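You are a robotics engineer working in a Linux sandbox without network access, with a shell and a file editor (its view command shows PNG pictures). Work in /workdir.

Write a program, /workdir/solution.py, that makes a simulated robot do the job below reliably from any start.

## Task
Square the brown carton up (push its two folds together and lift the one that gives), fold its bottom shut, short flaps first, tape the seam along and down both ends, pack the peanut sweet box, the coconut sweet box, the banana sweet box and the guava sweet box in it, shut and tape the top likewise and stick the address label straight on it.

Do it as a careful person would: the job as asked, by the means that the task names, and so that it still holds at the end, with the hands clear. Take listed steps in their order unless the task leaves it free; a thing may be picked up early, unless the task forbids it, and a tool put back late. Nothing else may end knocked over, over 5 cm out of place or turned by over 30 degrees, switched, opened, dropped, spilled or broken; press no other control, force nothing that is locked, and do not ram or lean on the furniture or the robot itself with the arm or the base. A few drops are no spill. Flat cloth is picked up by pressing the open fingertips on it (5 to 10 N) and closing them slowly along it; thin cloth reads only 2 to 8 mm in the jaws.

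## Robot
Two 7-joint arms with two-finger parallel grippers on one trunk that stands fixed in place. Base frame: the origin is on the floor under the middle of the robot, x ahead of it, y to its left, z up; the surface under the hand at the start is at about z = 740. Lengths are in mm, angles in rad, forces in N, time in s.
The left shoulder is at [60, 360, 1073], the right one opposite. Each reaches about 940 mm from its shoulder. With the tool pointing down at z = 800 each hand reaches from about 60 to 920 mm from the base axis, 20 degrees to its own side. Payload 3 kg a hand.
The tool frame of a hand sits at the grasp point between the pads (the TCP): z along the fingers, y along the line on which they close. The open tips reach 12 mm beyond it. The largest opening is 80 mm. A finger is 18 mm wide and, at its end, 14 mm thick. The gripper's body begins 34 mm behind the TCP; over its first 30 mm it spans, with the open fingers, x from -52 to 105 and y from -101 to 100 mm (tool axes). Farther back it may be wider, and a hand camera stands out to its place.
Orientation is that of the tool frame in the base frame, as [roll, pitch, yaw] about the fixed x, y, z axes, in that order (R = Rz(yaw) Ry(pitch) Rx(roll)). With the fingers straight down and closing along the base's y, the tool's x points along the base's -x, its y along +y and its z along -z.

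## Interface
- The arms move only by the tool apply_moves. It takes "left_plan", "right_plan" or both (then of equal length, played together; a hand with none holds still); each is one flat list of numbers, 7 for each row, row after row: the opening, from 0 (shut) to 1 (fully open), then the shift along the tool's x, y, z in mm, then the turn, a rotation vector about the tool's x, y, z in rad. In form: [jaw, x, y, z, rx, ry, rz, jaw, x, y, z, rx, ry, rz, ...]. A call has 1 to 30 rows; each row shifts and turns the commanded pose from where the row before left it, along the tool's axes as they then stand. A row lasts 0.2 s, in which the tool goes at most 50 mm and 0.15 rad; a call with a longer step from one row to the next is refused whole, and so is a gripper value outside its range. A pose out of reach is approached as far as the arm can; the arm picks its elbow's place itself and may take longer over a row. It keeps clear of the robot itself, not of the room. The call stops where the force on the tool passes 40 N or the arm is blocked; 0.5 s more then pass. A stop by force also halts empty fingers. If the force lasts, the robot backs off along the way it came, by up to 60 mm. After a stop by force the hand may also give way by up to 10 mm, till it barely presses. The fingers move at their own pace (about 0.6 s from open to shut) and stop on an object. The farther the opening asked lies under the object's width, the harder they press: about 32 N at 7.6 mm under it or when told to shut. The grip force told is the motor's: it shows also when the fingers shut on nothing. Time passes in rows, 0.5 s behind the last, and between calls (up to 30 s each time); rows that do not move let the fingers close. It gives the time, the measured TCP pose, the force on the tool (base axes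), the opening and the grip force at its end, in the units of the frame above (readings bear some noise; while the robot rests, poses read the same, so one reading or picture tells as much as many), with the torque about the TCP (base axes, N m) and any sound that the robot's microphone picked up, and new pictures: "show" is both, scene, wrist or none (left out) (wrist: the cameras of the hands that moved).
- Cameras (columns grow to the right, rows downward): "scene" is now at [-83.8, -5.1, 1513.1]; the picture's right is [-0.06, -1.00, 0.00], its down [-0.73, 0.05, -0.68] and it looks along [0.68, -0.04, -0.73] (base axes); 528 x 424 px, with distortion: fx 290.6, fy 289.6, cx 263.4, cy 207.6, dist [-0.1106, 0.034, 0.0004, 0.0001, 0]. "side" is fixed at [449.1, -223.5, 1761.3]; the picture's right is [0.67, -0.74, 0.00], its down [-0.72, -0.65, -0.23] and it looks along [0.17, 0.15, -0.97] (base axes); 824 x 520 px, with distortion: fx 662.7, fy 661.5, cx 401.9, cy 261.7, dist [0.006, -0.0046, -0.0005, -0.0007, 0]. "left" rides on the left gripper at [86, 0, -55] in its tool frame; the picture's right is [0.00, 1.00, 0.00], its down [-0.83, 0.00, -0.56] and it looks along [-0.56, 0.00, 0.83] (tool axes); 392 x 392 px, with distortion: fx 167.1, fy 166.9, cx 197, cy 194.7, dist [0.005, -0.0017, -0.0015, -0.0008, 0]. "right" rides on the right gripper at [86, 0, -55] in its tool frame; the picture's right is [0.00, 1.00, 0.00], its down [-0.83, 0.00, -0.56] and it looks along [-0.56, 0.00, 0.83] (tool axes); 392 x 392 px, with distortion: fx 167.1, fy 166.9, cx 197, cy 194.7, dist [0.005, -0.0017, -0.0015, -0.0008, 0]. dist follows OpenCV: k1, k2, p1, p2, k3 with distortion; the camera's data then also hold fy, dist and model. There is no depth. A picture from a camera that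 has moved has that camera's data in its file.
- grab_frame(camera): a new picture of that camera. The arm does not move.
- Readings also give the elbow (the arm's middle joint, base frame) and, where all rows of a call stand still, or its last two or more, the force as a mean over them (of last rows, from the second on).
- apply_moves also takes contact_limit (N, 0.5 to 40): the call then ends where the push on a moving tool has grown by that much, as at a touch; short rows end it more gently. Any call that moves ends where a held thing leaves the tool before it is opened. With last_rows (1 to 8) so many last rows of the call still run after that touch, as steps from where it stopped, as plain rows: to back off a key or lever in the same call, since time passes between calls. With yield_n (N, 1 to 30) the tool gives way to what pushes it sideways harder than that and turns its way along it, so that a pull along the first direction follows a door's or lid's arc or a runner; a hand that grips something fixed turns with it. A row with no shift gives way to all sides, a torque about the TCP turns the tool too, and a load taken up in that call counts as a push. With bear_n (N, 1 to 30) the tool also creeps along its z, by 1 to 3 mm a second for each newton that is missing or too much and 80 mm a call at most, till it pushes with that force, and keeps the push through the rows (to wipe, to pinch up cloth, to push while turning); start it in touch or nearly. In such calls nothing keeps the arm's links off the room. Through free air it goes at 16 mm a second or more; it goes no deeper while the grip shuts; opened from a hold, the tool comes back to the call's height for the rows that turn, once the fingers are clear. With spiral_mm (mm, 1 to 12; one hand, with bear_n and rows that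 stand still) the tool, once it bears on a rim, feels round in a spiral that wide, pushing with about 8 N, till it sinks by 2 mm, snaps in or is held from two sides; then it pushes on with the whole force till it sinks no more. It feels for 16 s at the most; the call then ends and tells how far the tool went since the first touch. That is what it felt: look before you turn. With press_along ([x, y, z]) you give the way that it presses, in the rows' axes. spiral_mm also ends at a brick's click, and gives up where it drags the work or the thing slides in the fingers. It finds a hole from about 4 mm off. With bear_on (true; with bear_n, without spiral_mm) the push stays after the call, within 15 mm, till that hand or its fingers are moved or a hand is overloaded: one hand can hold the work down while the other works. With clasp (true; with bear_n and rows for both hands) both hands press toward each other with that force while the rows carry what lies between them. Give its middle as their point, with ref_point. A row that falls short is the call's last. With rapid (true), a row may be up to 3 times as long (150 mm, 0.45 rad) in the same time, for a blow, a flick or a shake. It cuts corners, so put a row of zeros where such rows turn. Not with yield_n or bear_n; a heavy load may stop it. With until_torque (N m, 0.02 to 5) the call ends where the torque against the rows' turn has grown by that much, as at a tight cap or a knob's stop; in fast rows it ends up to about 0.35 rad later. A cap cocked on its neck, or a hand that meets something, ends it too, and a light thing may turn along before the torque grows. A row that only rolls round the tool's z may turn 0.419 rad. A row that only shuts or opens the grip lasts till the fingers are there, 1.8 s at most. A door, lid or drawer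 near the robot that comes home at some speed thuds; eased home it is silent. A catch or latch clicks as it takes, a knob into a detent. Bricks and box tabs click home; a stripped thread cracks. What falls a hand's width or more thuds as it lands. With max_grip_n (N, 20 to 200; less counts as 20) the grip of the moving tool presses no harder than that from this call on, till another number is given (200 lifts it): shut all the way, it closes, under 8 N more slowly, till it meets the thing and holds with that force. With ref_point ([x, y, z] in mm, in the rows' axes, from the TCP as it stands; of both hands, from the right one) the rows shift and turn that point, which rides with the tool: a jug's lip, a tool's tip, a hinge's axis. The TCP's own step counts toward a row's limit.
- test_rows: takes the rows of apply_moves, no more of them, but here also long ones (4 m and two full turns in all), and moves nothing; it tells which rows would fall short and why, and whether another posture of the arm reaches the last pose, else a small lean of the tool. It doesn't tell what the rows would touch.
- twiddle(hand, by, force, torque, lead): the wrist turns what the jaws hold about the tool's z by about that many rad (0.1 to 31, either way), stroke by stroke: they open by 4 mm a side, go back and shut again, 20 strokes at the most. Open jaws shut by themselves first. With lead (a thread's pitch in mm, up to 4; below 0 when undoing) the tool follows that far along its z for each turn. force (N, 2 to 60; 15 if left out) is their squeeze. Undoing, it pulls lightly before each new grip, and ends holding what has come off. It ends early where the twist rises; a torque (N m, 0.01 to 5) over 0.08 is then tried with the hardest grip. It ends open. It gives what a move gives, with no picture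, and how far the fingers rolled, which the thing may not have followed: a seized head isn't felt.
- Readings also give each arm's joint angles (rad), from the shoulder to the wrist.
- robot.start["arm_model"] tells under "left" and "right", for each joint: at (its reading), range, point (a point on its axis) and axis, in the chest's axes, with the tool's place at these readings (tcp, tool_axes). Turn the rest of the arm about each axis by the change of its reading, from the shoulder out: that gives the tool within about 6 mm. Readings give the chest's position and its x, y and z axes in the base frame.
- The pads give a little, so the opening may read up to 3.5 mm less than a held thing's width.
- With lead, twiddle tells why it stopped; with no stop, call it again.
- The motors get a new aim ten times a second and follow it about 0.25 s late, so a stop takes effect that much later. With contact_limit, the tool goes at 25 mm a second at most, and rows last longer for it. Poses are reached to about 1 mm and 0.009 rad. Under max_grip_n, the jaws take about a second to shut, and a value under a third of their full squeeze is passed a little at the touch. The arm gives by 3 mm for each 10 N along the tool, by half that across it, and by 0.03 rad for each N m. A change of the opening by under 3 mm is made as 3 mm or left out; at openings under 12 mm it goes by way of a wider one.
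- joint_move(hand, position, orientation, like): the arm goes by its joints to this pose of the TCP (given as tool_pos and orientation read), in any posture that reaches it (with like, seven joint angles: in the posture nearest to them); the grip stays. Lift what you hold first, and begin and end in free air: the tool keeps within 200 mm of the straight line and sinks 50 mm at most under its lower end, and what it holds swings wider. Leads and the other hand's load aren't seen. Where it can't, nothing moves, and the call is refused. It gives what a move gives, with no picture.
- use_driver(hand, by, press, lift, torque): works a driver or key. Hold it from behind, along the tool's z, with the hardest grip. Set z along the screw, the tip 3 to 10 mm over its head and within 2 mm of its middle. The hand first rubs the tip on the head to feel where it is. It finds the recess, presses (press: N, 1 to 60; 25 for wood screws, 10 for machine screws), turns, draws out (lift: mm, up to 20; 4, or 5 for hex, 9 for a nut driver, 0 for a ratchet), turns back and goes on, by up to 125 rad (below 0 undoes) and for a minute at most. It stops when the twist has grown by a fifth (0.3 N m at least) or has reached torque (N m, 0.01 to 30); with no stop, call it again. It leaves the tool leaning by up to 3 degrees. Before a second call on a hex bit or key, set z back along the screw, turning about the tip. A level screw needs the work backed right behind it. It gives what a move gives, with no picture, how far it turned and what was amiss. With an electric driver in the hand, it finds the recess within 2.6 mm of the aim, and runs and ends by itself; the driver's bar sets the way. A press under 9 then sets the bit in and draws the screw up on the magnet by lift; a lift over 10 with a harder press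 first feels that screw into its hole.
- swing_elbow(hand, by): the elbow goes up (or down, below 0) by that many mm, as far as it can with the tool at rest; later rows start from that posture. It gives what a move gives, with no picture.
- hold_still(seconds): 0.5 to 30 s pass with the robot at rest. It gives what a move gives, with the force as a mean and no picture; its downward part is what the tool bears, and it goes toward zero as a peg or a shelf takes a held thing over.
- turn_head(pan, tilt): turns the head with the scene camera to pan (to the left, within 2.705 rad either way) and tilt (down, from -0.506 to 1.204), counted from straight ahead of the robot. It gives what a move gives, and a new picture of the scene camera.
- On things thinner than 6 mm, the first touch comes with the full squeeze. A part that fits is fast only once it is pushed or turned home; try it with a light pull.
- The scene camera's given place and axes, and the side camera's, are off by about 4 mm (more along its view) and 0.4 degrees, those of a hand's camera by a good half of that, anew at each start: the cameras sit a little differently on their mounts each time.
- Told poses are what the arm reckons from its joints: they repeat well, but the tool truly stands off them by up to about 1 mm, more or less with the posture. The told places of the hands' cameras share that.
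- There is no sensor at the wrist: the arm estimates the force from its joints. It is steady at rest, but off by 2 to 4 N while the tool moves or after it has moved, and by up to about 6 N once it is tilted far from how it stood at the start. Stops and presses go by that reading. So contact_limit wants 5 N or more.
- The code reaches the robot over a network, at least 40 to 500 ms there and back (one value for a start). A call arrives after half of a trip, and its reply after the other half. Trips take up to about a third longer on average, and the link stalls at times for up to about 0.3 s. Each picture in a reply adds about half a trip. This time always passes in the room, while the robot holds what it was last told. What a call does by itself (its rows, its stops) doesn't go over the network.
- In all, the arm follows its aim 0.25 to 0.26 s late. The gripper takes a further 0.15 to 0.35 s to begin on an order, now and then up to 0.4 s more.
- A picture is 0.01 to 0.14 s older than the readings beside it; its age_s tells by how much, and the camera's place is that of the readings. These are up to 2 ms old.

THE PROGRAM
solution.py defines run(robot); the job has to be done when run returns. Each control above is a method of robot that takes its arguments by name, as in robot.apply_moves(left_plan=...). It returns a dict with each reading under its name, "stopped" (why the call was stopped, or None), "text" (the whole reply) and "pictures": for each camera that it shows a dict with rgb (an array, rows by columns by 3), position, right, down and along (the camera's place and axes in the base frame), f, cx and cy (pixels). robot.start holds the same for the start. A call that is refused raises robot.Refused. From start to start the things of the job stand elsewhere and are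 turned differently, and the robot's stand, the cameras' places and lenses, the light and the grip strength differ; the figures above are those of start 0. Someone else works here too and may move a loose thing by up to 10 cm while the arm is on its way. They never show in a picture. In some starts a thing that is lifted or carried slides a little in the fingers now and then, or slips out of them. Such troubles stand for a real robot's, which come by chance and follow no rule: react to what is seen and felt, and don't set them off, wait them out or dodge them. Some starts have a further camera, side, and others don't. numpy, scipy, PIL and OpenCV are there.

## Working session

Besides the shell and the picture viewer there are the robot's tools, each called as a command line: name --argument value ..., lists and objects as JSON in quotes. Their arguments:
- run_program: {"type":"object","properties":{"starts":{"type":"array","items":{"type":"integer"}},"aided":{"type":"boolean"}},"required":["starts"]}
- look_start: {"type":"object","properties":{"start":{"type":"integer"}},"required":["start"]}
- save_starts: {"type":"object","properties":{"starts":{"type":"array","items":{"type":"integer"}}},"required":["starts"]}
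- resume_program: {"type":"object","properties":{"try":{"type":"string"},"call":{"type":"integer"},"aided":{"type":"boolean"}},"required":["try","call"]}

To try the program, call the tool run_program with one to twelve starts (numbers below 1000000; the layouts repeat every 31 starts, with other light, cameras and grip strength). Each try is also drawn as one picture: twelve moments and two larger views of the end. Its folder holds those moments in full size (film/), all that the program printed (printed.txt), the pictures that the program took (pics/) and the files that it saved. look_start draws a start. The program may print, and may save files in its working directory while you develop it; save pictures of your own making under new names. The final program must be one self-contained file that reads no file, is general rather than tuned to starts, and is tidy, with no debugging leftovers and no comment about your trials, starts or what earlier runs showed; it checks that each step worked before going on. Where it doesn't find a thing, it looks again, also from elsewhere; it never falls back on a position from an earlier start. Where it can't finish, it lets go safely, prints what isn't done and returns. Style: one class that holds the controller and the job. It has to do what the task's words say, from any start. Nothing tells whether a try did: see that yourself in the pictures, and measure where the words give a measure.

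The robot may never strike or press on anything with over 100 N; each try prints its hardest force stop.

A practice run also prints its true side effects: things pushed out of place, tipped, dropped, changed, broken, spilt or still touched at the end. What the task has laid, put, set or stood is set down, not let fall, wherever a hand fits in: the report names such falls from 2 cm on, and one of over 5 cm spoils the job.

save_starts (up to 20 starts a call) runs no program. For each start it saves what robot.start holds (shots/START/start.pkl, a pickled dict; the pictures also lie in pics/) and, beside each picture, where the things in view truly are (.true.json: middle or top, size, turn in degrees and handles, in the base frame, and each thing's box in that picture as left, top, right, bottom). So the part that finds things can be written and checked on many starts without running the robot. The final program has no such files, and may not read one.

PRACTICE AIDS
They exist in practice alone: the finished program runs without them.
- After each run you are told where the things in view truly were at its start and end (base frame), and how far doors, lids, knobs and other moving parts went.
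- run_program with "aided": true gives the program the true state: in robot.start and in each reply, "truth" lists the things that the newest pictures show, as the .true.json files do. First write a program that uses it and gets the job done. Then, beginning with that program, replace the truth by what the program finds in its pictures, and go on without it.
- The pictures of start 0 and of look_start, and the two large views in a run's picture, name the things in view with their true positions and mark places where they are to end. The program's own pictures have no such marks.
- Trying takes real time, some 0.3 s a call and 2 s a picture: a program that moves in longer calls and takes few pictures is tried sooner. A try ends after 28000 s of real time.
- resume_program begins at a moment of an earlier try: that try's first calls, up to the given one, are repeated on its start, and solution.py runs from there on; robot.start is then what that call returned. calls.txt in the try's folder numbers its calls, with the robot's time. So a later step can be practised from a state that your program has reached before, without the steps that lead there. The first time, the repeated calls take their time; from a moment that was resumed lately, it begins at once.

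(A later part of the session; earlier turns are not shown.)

View /workdir/runs/135_start513/film.png

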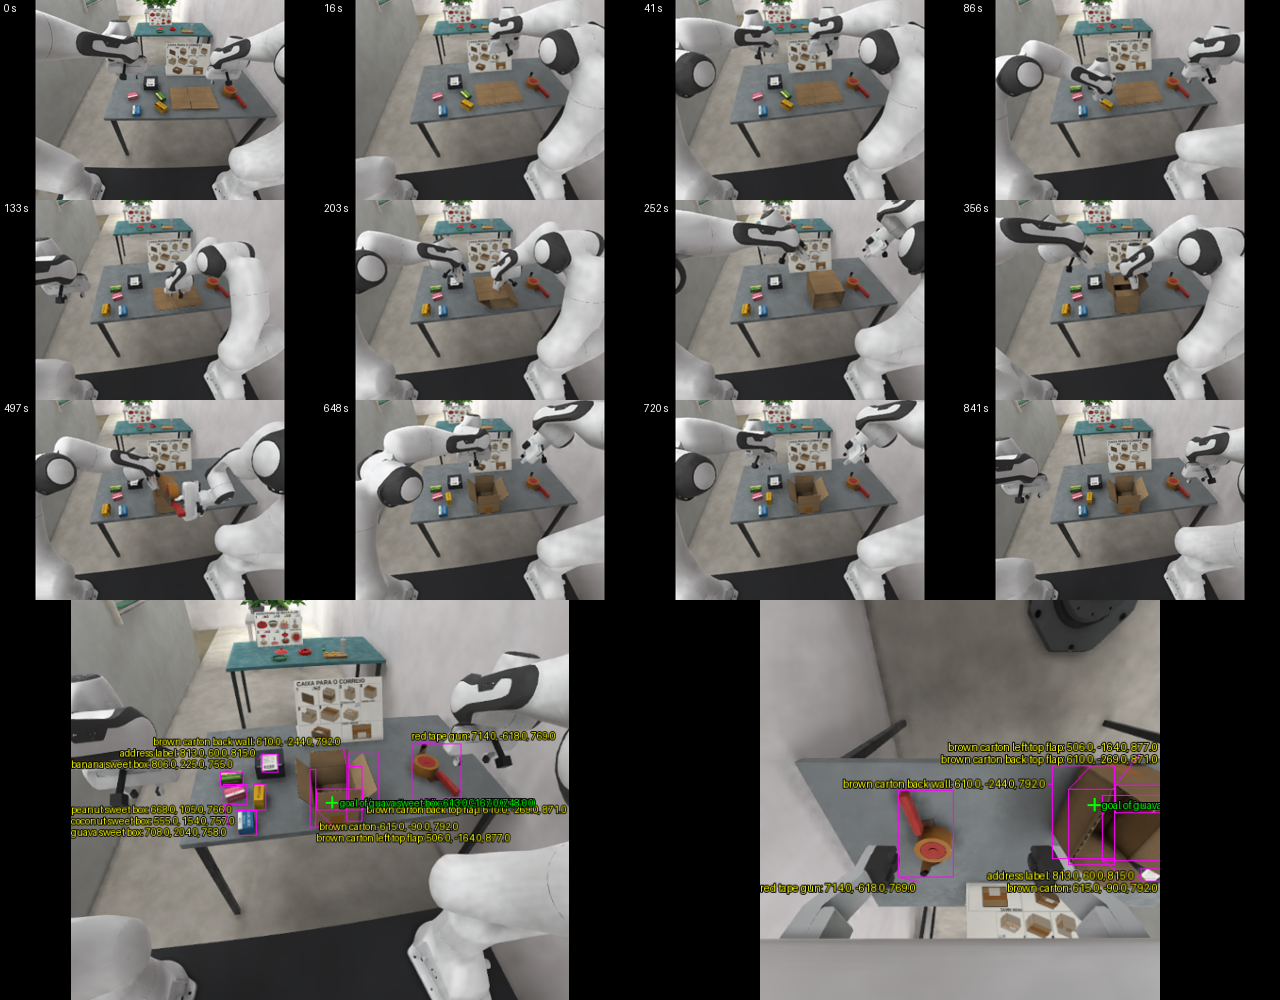

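```bash
cd /workdir; cat src/g_pack.py
```

```text
    # ---------------------------------------------------------------- the sweet boxes

    def grasp(self, name, box, pitches, things=None):
        """The best way to take a box by its long sides with the hand at one of these pitches."""
        length, width, height = SWEETS[name]
        found = []
        for yaw, pitch, play in product(wrist_yaw('left', heading(box[:3, 0]) + vec(0, 180)), pitches, (22, 14)):
            along, jaw = np.sign(pitch) * (10 - length / 2) if abs(pitch) > 20 else -7, (width + play) / 80
            frame = pose(box[:3, 3] + spin(UP, yaw) @ vec(along, 0, height / 2 + 1), tool(yaw, pitch))
            room = min(self.clearance(shift(frame, rise * UP), jaw, [name], things)[0] for rise in (0, 20, 45, 70, 100, 140))
            room = min(room, slack('left', frame) + 3, 190 + yaw, 95 - yaw)
            merit = min(room, 12) + play / 10 - abs(yaw + 60) / 100 - abs(pitch) / 10
            found.append((merit, SimpleNamespace(room=room, frame=frame, jaw=jaw, pitch=pitch)))
        return max(found, key=first)[1]

    def later_room(self, name, box):
        """The clearance with which a box at this place can be taken once the open carton stands at its spot."""
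        gone = ('flat', *list(SWEETS)[:list(SWEETS).index(name)])
        things = {other: thing for other, thing in self.things.items() if other not in gone}
        return self.grasp(name, box, [PACKING_PITCH[name]], {**parts_of('carton', level(*self.spot, 0)), **things}).room

    def free_sweet(self, name):
        top = place(self.places[name], SWEETS[name][2] / 2 * UP)
        self.pull_clear('left', name, top, lambda box: self.grasp(name, box, ASIDE_PITCHES).room)

    def take_sweet(self, name, pitches, make_room):
        """Picks a box up with the left hand and gives the hand's pitch."""
        for _ in range(4):
            grasp = self.grasp(name, self.find(name), pitches)
            if grasp.room >= 5:
                break
            make_room(name)
        else:
            raise Trouble(f'the {name} sweet box cannot be picked up')
        self.move(left=self.way_to('left', shift(grasp.frame, 70 * UP), grasp.jaw), spare=[name])
        self.confirm(name, 'left')
        self.move(left=grasp.frame, step=8, spare=[name], contact_limit=TOUCH)
        self.confirm(name, 'left')
        if abs(self.grip('left', 0, max_grip_n=20, spare=[name]) + 1 - SWEETS[name][1]) > 4:
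            raise Trouble(f'the {name} sweet box is not between the fingers')
        self.forget(name)
        self.put_down['left'] = partial(self.set_down, name, self.places[name], grasp)
        self.nudge('left', 110 * UP)
        return grasp.pitch

    def set_down(self, name, box, grasp):
        """Sets the held box on the table."""
        self.move(left=self.way_to('left', shift(grasp.frame, 60 * UP), height=1000 if 'carton' in self.things else 880), spare=PARTS['carton'])
        self.move(left=grasp.frame, step=8)
        self.put_down.pop('left', None)
        self.grip('left', grasp.jaw)
        self.nudge('left', 80 * UP)
        self.note_place(name, box)

    def free_place(self, name, pitch):
        """The nearest place that the carton does not need and from which a box can easily be taken again."""
        now = self.places[name]
        places = [level(x, y, yaw, now[2, 3]) for x in np.arange(self.edge + 60, 850, 25)
                  for y in np.arange(-150, self.left_edge - 65, 25) for yaw in (0, -45, -90, -135)]
        places = [frame for frame in places if box_distance(self.needed, frame, SWEETS[name]) > 25]
        places.sort(key=lambda frame: np.linalg.norm(frame[:3, 3] - now[:3, 3]))
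        for gap in (36, 24, 14):
            for frame in places:
                if self.room_for(name, frame) > gap and min(self.grasp(name, frame, [pitch]).room, self.later_room(name, frame)) > gap / 2:
                    return frame
        raise Trouble(f'there is no free place for the {name} sweet box')

    def set_aside(self, name):
        pitch = self.take_sweet(name, ASIDE_PITCHES, self.free_sweet)
        goal = self.free_place(name, pitch)
        self.set_down(name, goal, self.grasp(name, goal, [pitch]))

    def clear_boxes(self, names):
        """Sets the boxes aside that are in the carton's way or would be hard to take later, the one that is easiest to take first."""
        self.park('right')
        while names:
            name = max(names, key=lambda name: self.grasp(name, self.places[name], ASIDE_PITCHES).room)
            names.remove(name)
            self.set_aside(name)
        self.park('left')

    def put_sweet(self, name, end, base):
        """Lowers the held box into the far (end 1) or near (end -1) half of the carton, onto the height base."""
        width, height = SWEETS[name][1:]
        tilted = PACKING_PITCH[name] < 0
        orientation = tool(heading(end * self.along), 6 if tilted else 0)

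        def at(out, z):
            return pose(vec(*(self.centre + end * out * self.along)[:2], z), orientation)

        out, low = (55, TABLE + 61) if tilted else (45, base + height - 4)
        self.move(left=self.way_to('left', at(40, 990)))
        self.move(left=[at(40, 930), at(40, 862), at(out, 838)], step=12, spare=PARTS['carton'])
        self.move(left=at(out, low), step=5, spare=PARTS['carton'])
        self.put_down.pop('left')
        self.grip('left', (width + 12) / 80, spare=PARTS['carton'])
        self.move(left=[at(out, 838), at(40, 862)], step=15, spare=PARTS['carton'])
        self.move(left=at(40, 1020), spare=PARTS['carton'])

    def lies_inside(self, name, end, base):
        """Tells, looking in from above at the half where it belongs, whether a box lies in the carton."""
        view = self.look_at('left', vec(*(self.centre + end * 45 * self.along)[:2], base), 300)
        shape = box_shape((*SWEETS[name][:2], 0), base + SWEETS[name][2])
        starts = [(*self.centre[:2] + (x, y), heading(self.along)) for x in range(-60, 61, 20) for y in (-30, 0, 30)]
        found, _ = fit([view], [name], shape, starts, (6, 6, 6))
        share = agreement([view], [colour(view, name) * view.seen], shape(*found))
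        return share > 0.2 and box_distance(vec(*found[:2], TABLE + 50), *self.things['carton']) < -10

    def pack(self, name):
        """Adds a box to one of two piles. The lower ones are held tilted, so that they reach down to the floor."""
        index = list(SWEETS).index(name)
        end, base = (-1) ** index, TABLE + 2 * BOARD + (list(SWEETS.values())[index - 2][2] if index > 1 else 0)
        self.things.update(self.carton_parts())
        self.needed = footprint(self.things['carton'][0], 260, 300)
        if name in self.things or not self.lies_inside(name, end, base):
            self.take_sweet(name, [PACKING_PITCH[name]], self.set_aside)
            self.find_carton('right')
            self.things.update(self.carton_parts())
            self.put_sweet(name, end, base)
            if not self.lies_inside(name, end, base):
                raise Trouble(f'the {name} sweet box is not seen in the carton')
        self.forget('carton')
        if self.loose == [name]:
            self.park('left')
            self.find_carton()
        self.loose.remove(name)
```

```bash
cd /workdir; python3 - <<'E'
from PIL import Image, ImageDraw
import glob,os
W=392
m=Image.new('RGB',(W*4,W*3))
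for i,s in enumerate(range(514,525)):
    f=sorted(glob.glob(f'runs/135_start{s}/pics/*_left.png'),key=lambda p:int(os.path.basename(p).split('_')[0]))[-1]
    im=Image.open(f).convert('RGB').resize((W,W)); ImageDraw.Draw(im).text((5,5),f'{s} {os.path.basename(f)}',fill=(255,255,0)); m.paste(im,(i%4*W,i//4*W))
m.save('v/m.png')
m=Image.new('RGB',(W*4,W*3))
for i,s in enumerate(range(514,525)):
    f=sorted(glob.glob(f'runs/135_start{s}/film/*'))[-1]
    im=Image.open(f).convert('RGB'); w,h=im.size; im=im.crop((int(w*.2),int(h*.12),int(w*.85),int(h*.75))).resize((W,W),Image.LANCZOS); ImageDraw.Draw(im).text((5,5),f'{s} {os.path.basename(f)}',fill=(255,255,0)); m.paste(im,(i%4*W,i//4*W))
m.save('v/m2.png')
m=Image.new('RGB',(W*4,W*2))
for i,n in enumerate(['484_left','485_right','488_left','491_left','494_left','501_right','528_left','532_left']):
    im=Image.open(f'runs/135_start513/pics/{n}.png').convert('RGB'); ImageDraw.Draw(im).text((5,5),n,fill=(255,255,0)); m.paste(im,(i%4*W,i//4*W))
m.save('v/a.png')
E
ls runs/135_start522 runs/135_start522/film
```

```text
runs/135_start522:
calls.txt
film
film.png
pics
printed.txt
solution.py

runs/135_start522/film:
00_0s.png
01_28s.png
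02_77s.png
03_134s.png
04_224s.png
05_364s.png
06_507s.png
07_662s.png
08_824s.png
09_1016s.png
10_1262s.png
11_1509s.png
```

View /workdir/v/m.png

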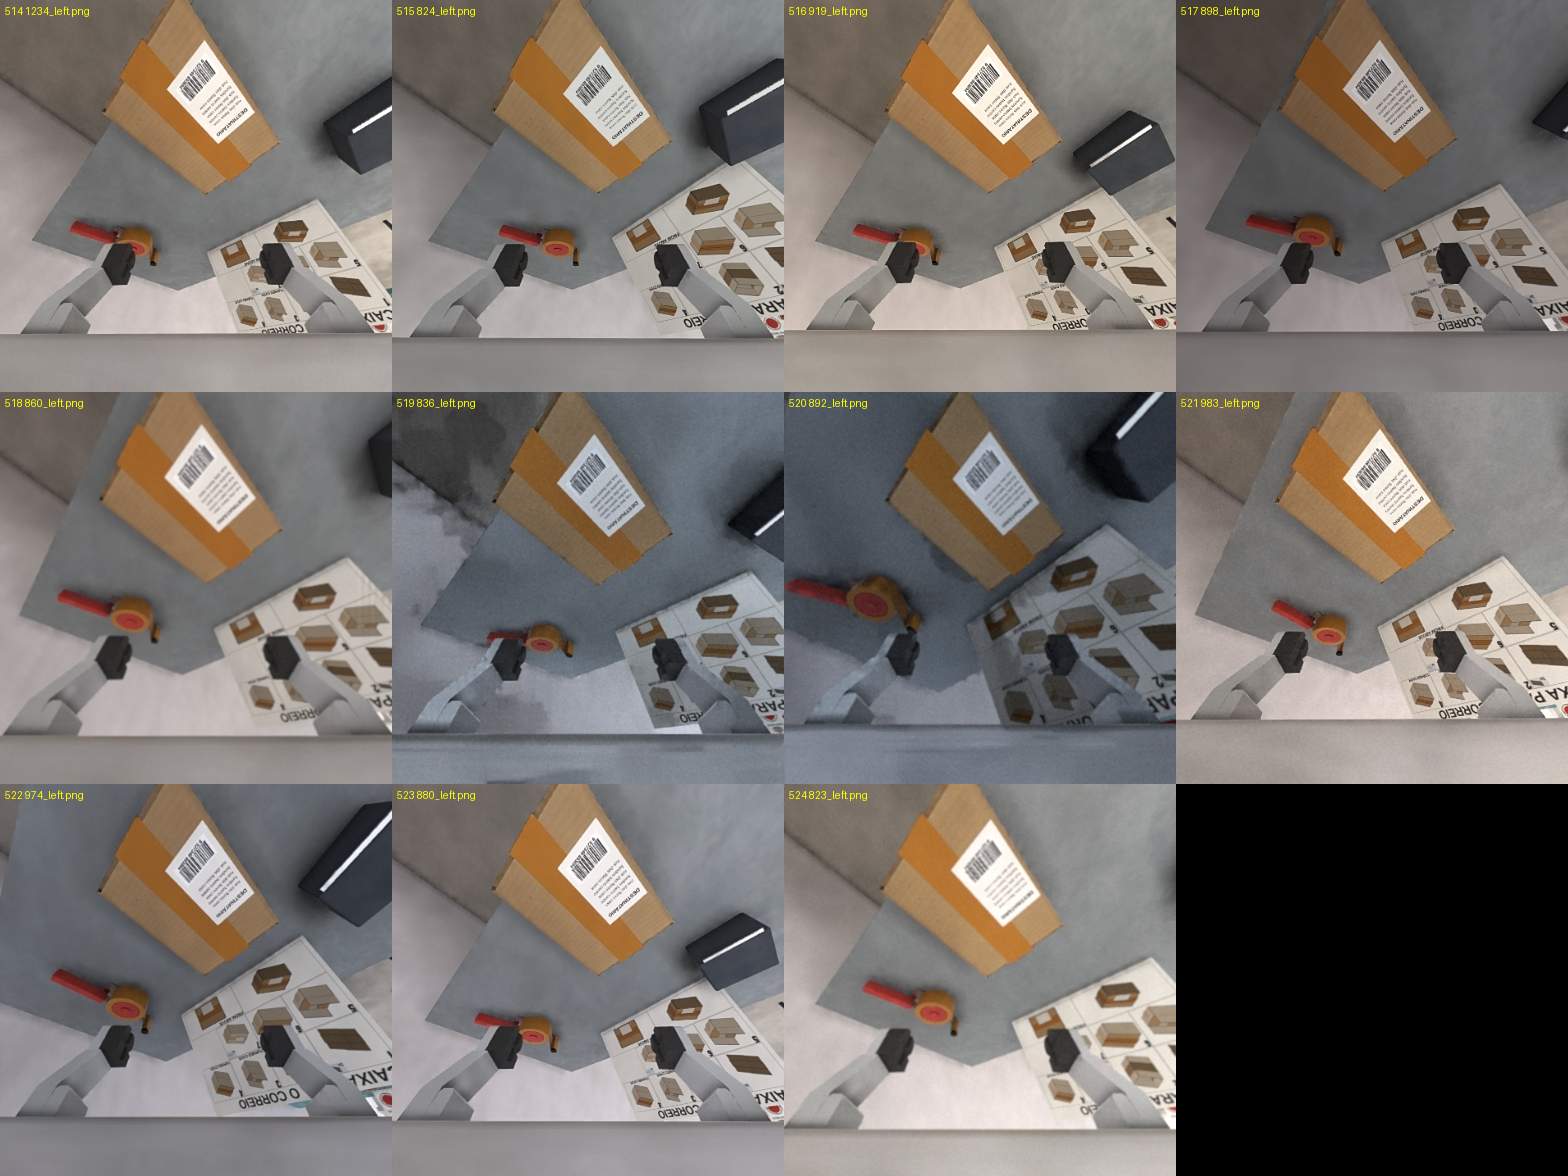

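View /workdir/v/m2.png

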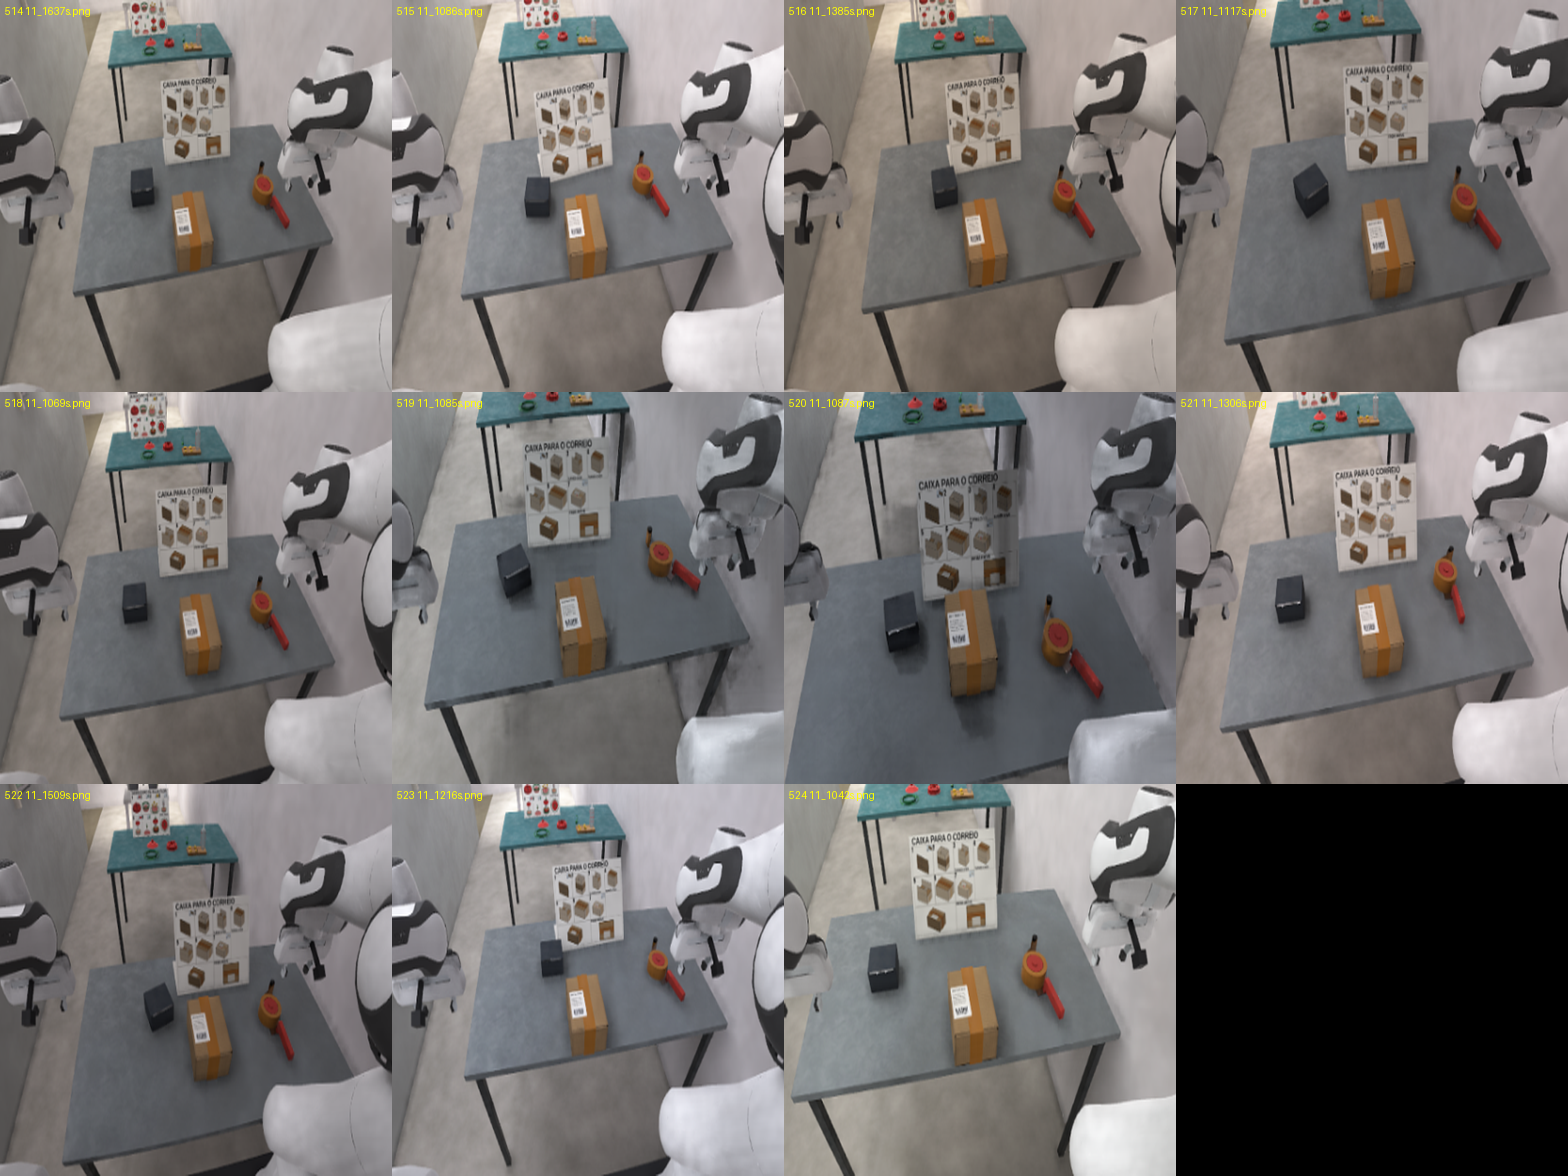

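View /workdir/v/a.png

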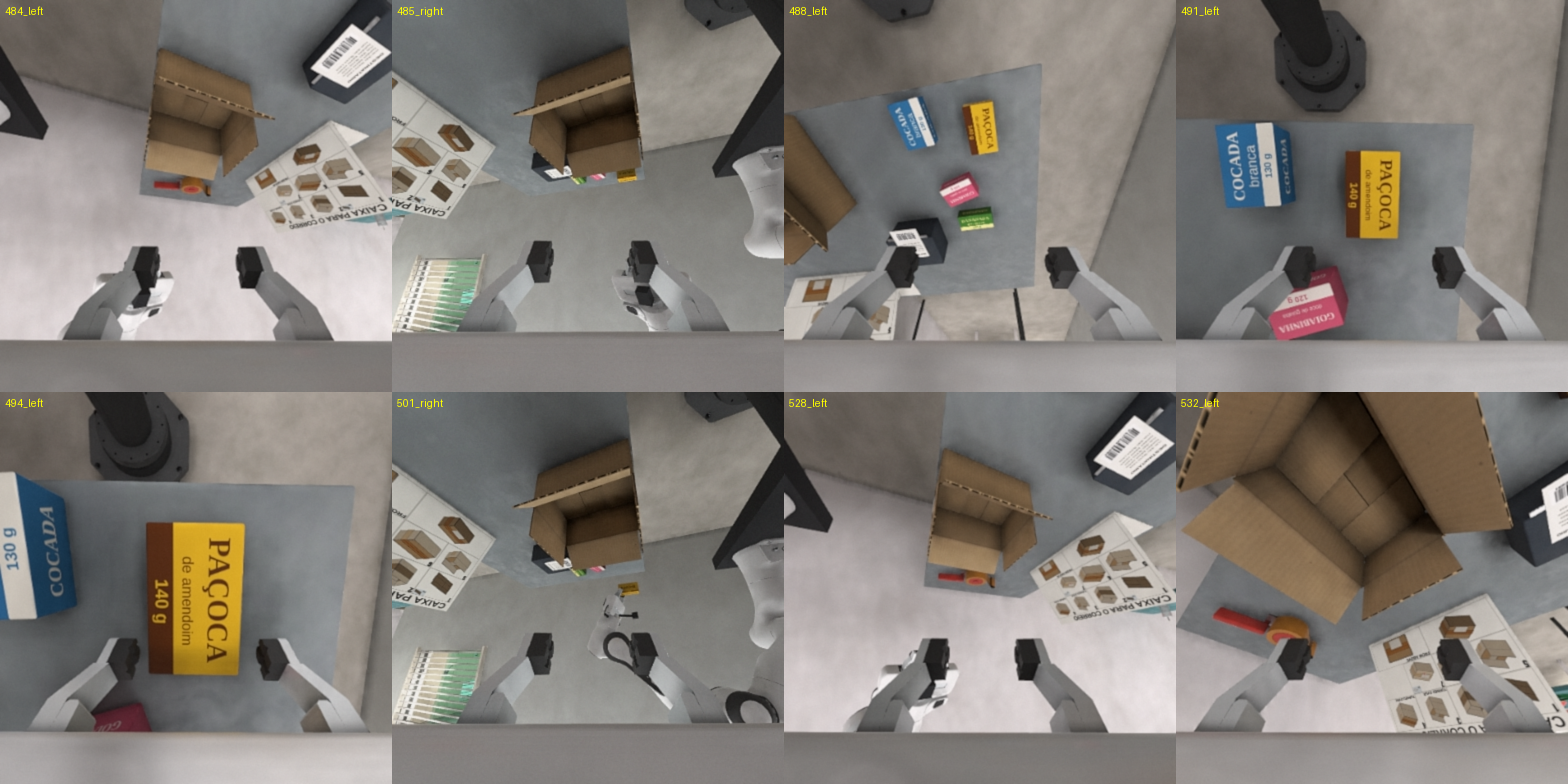

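View /workdir/runs/135_start522/film.png

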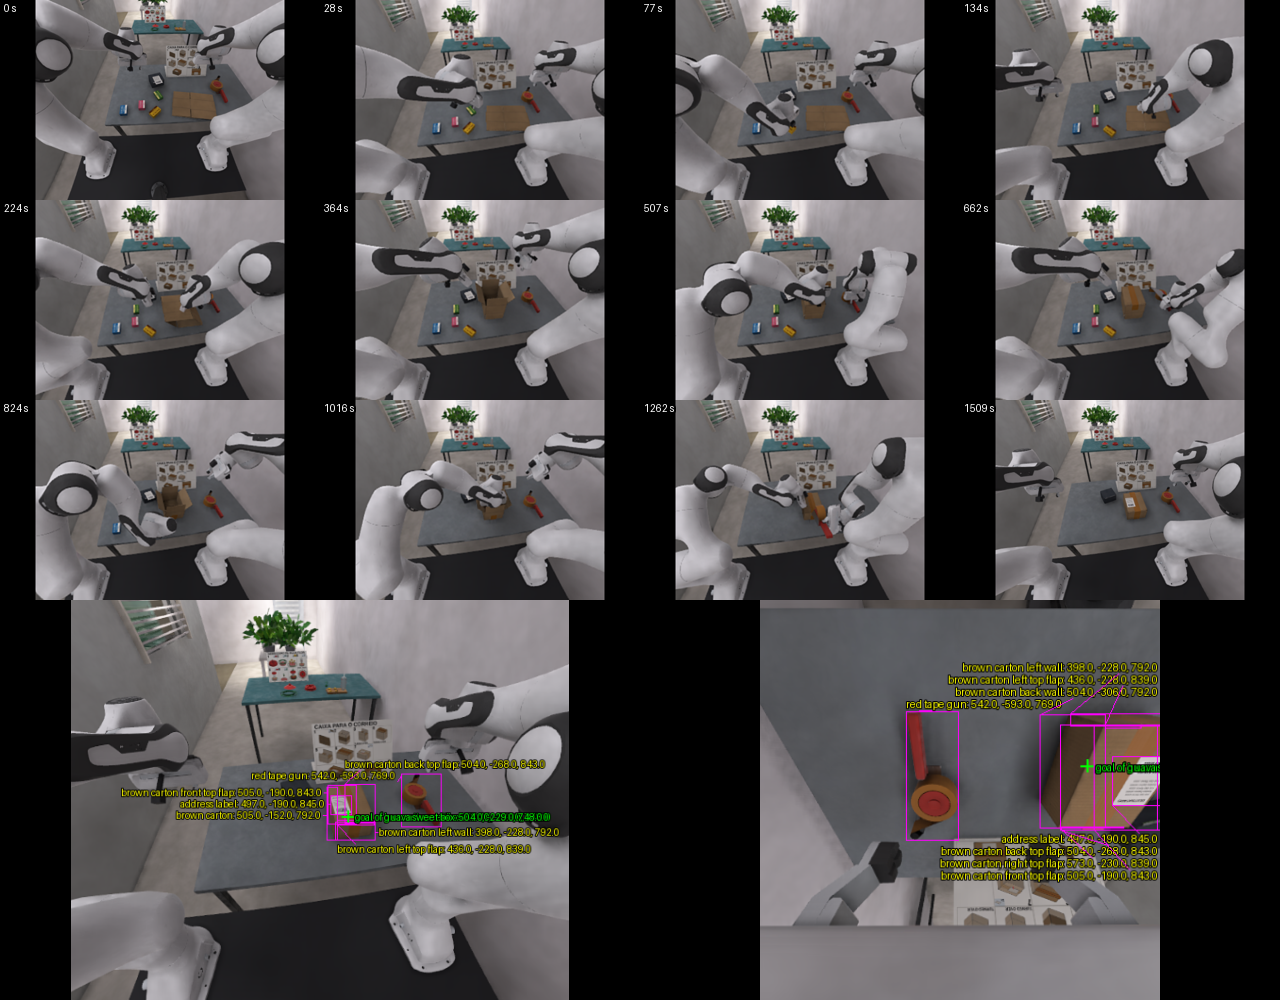

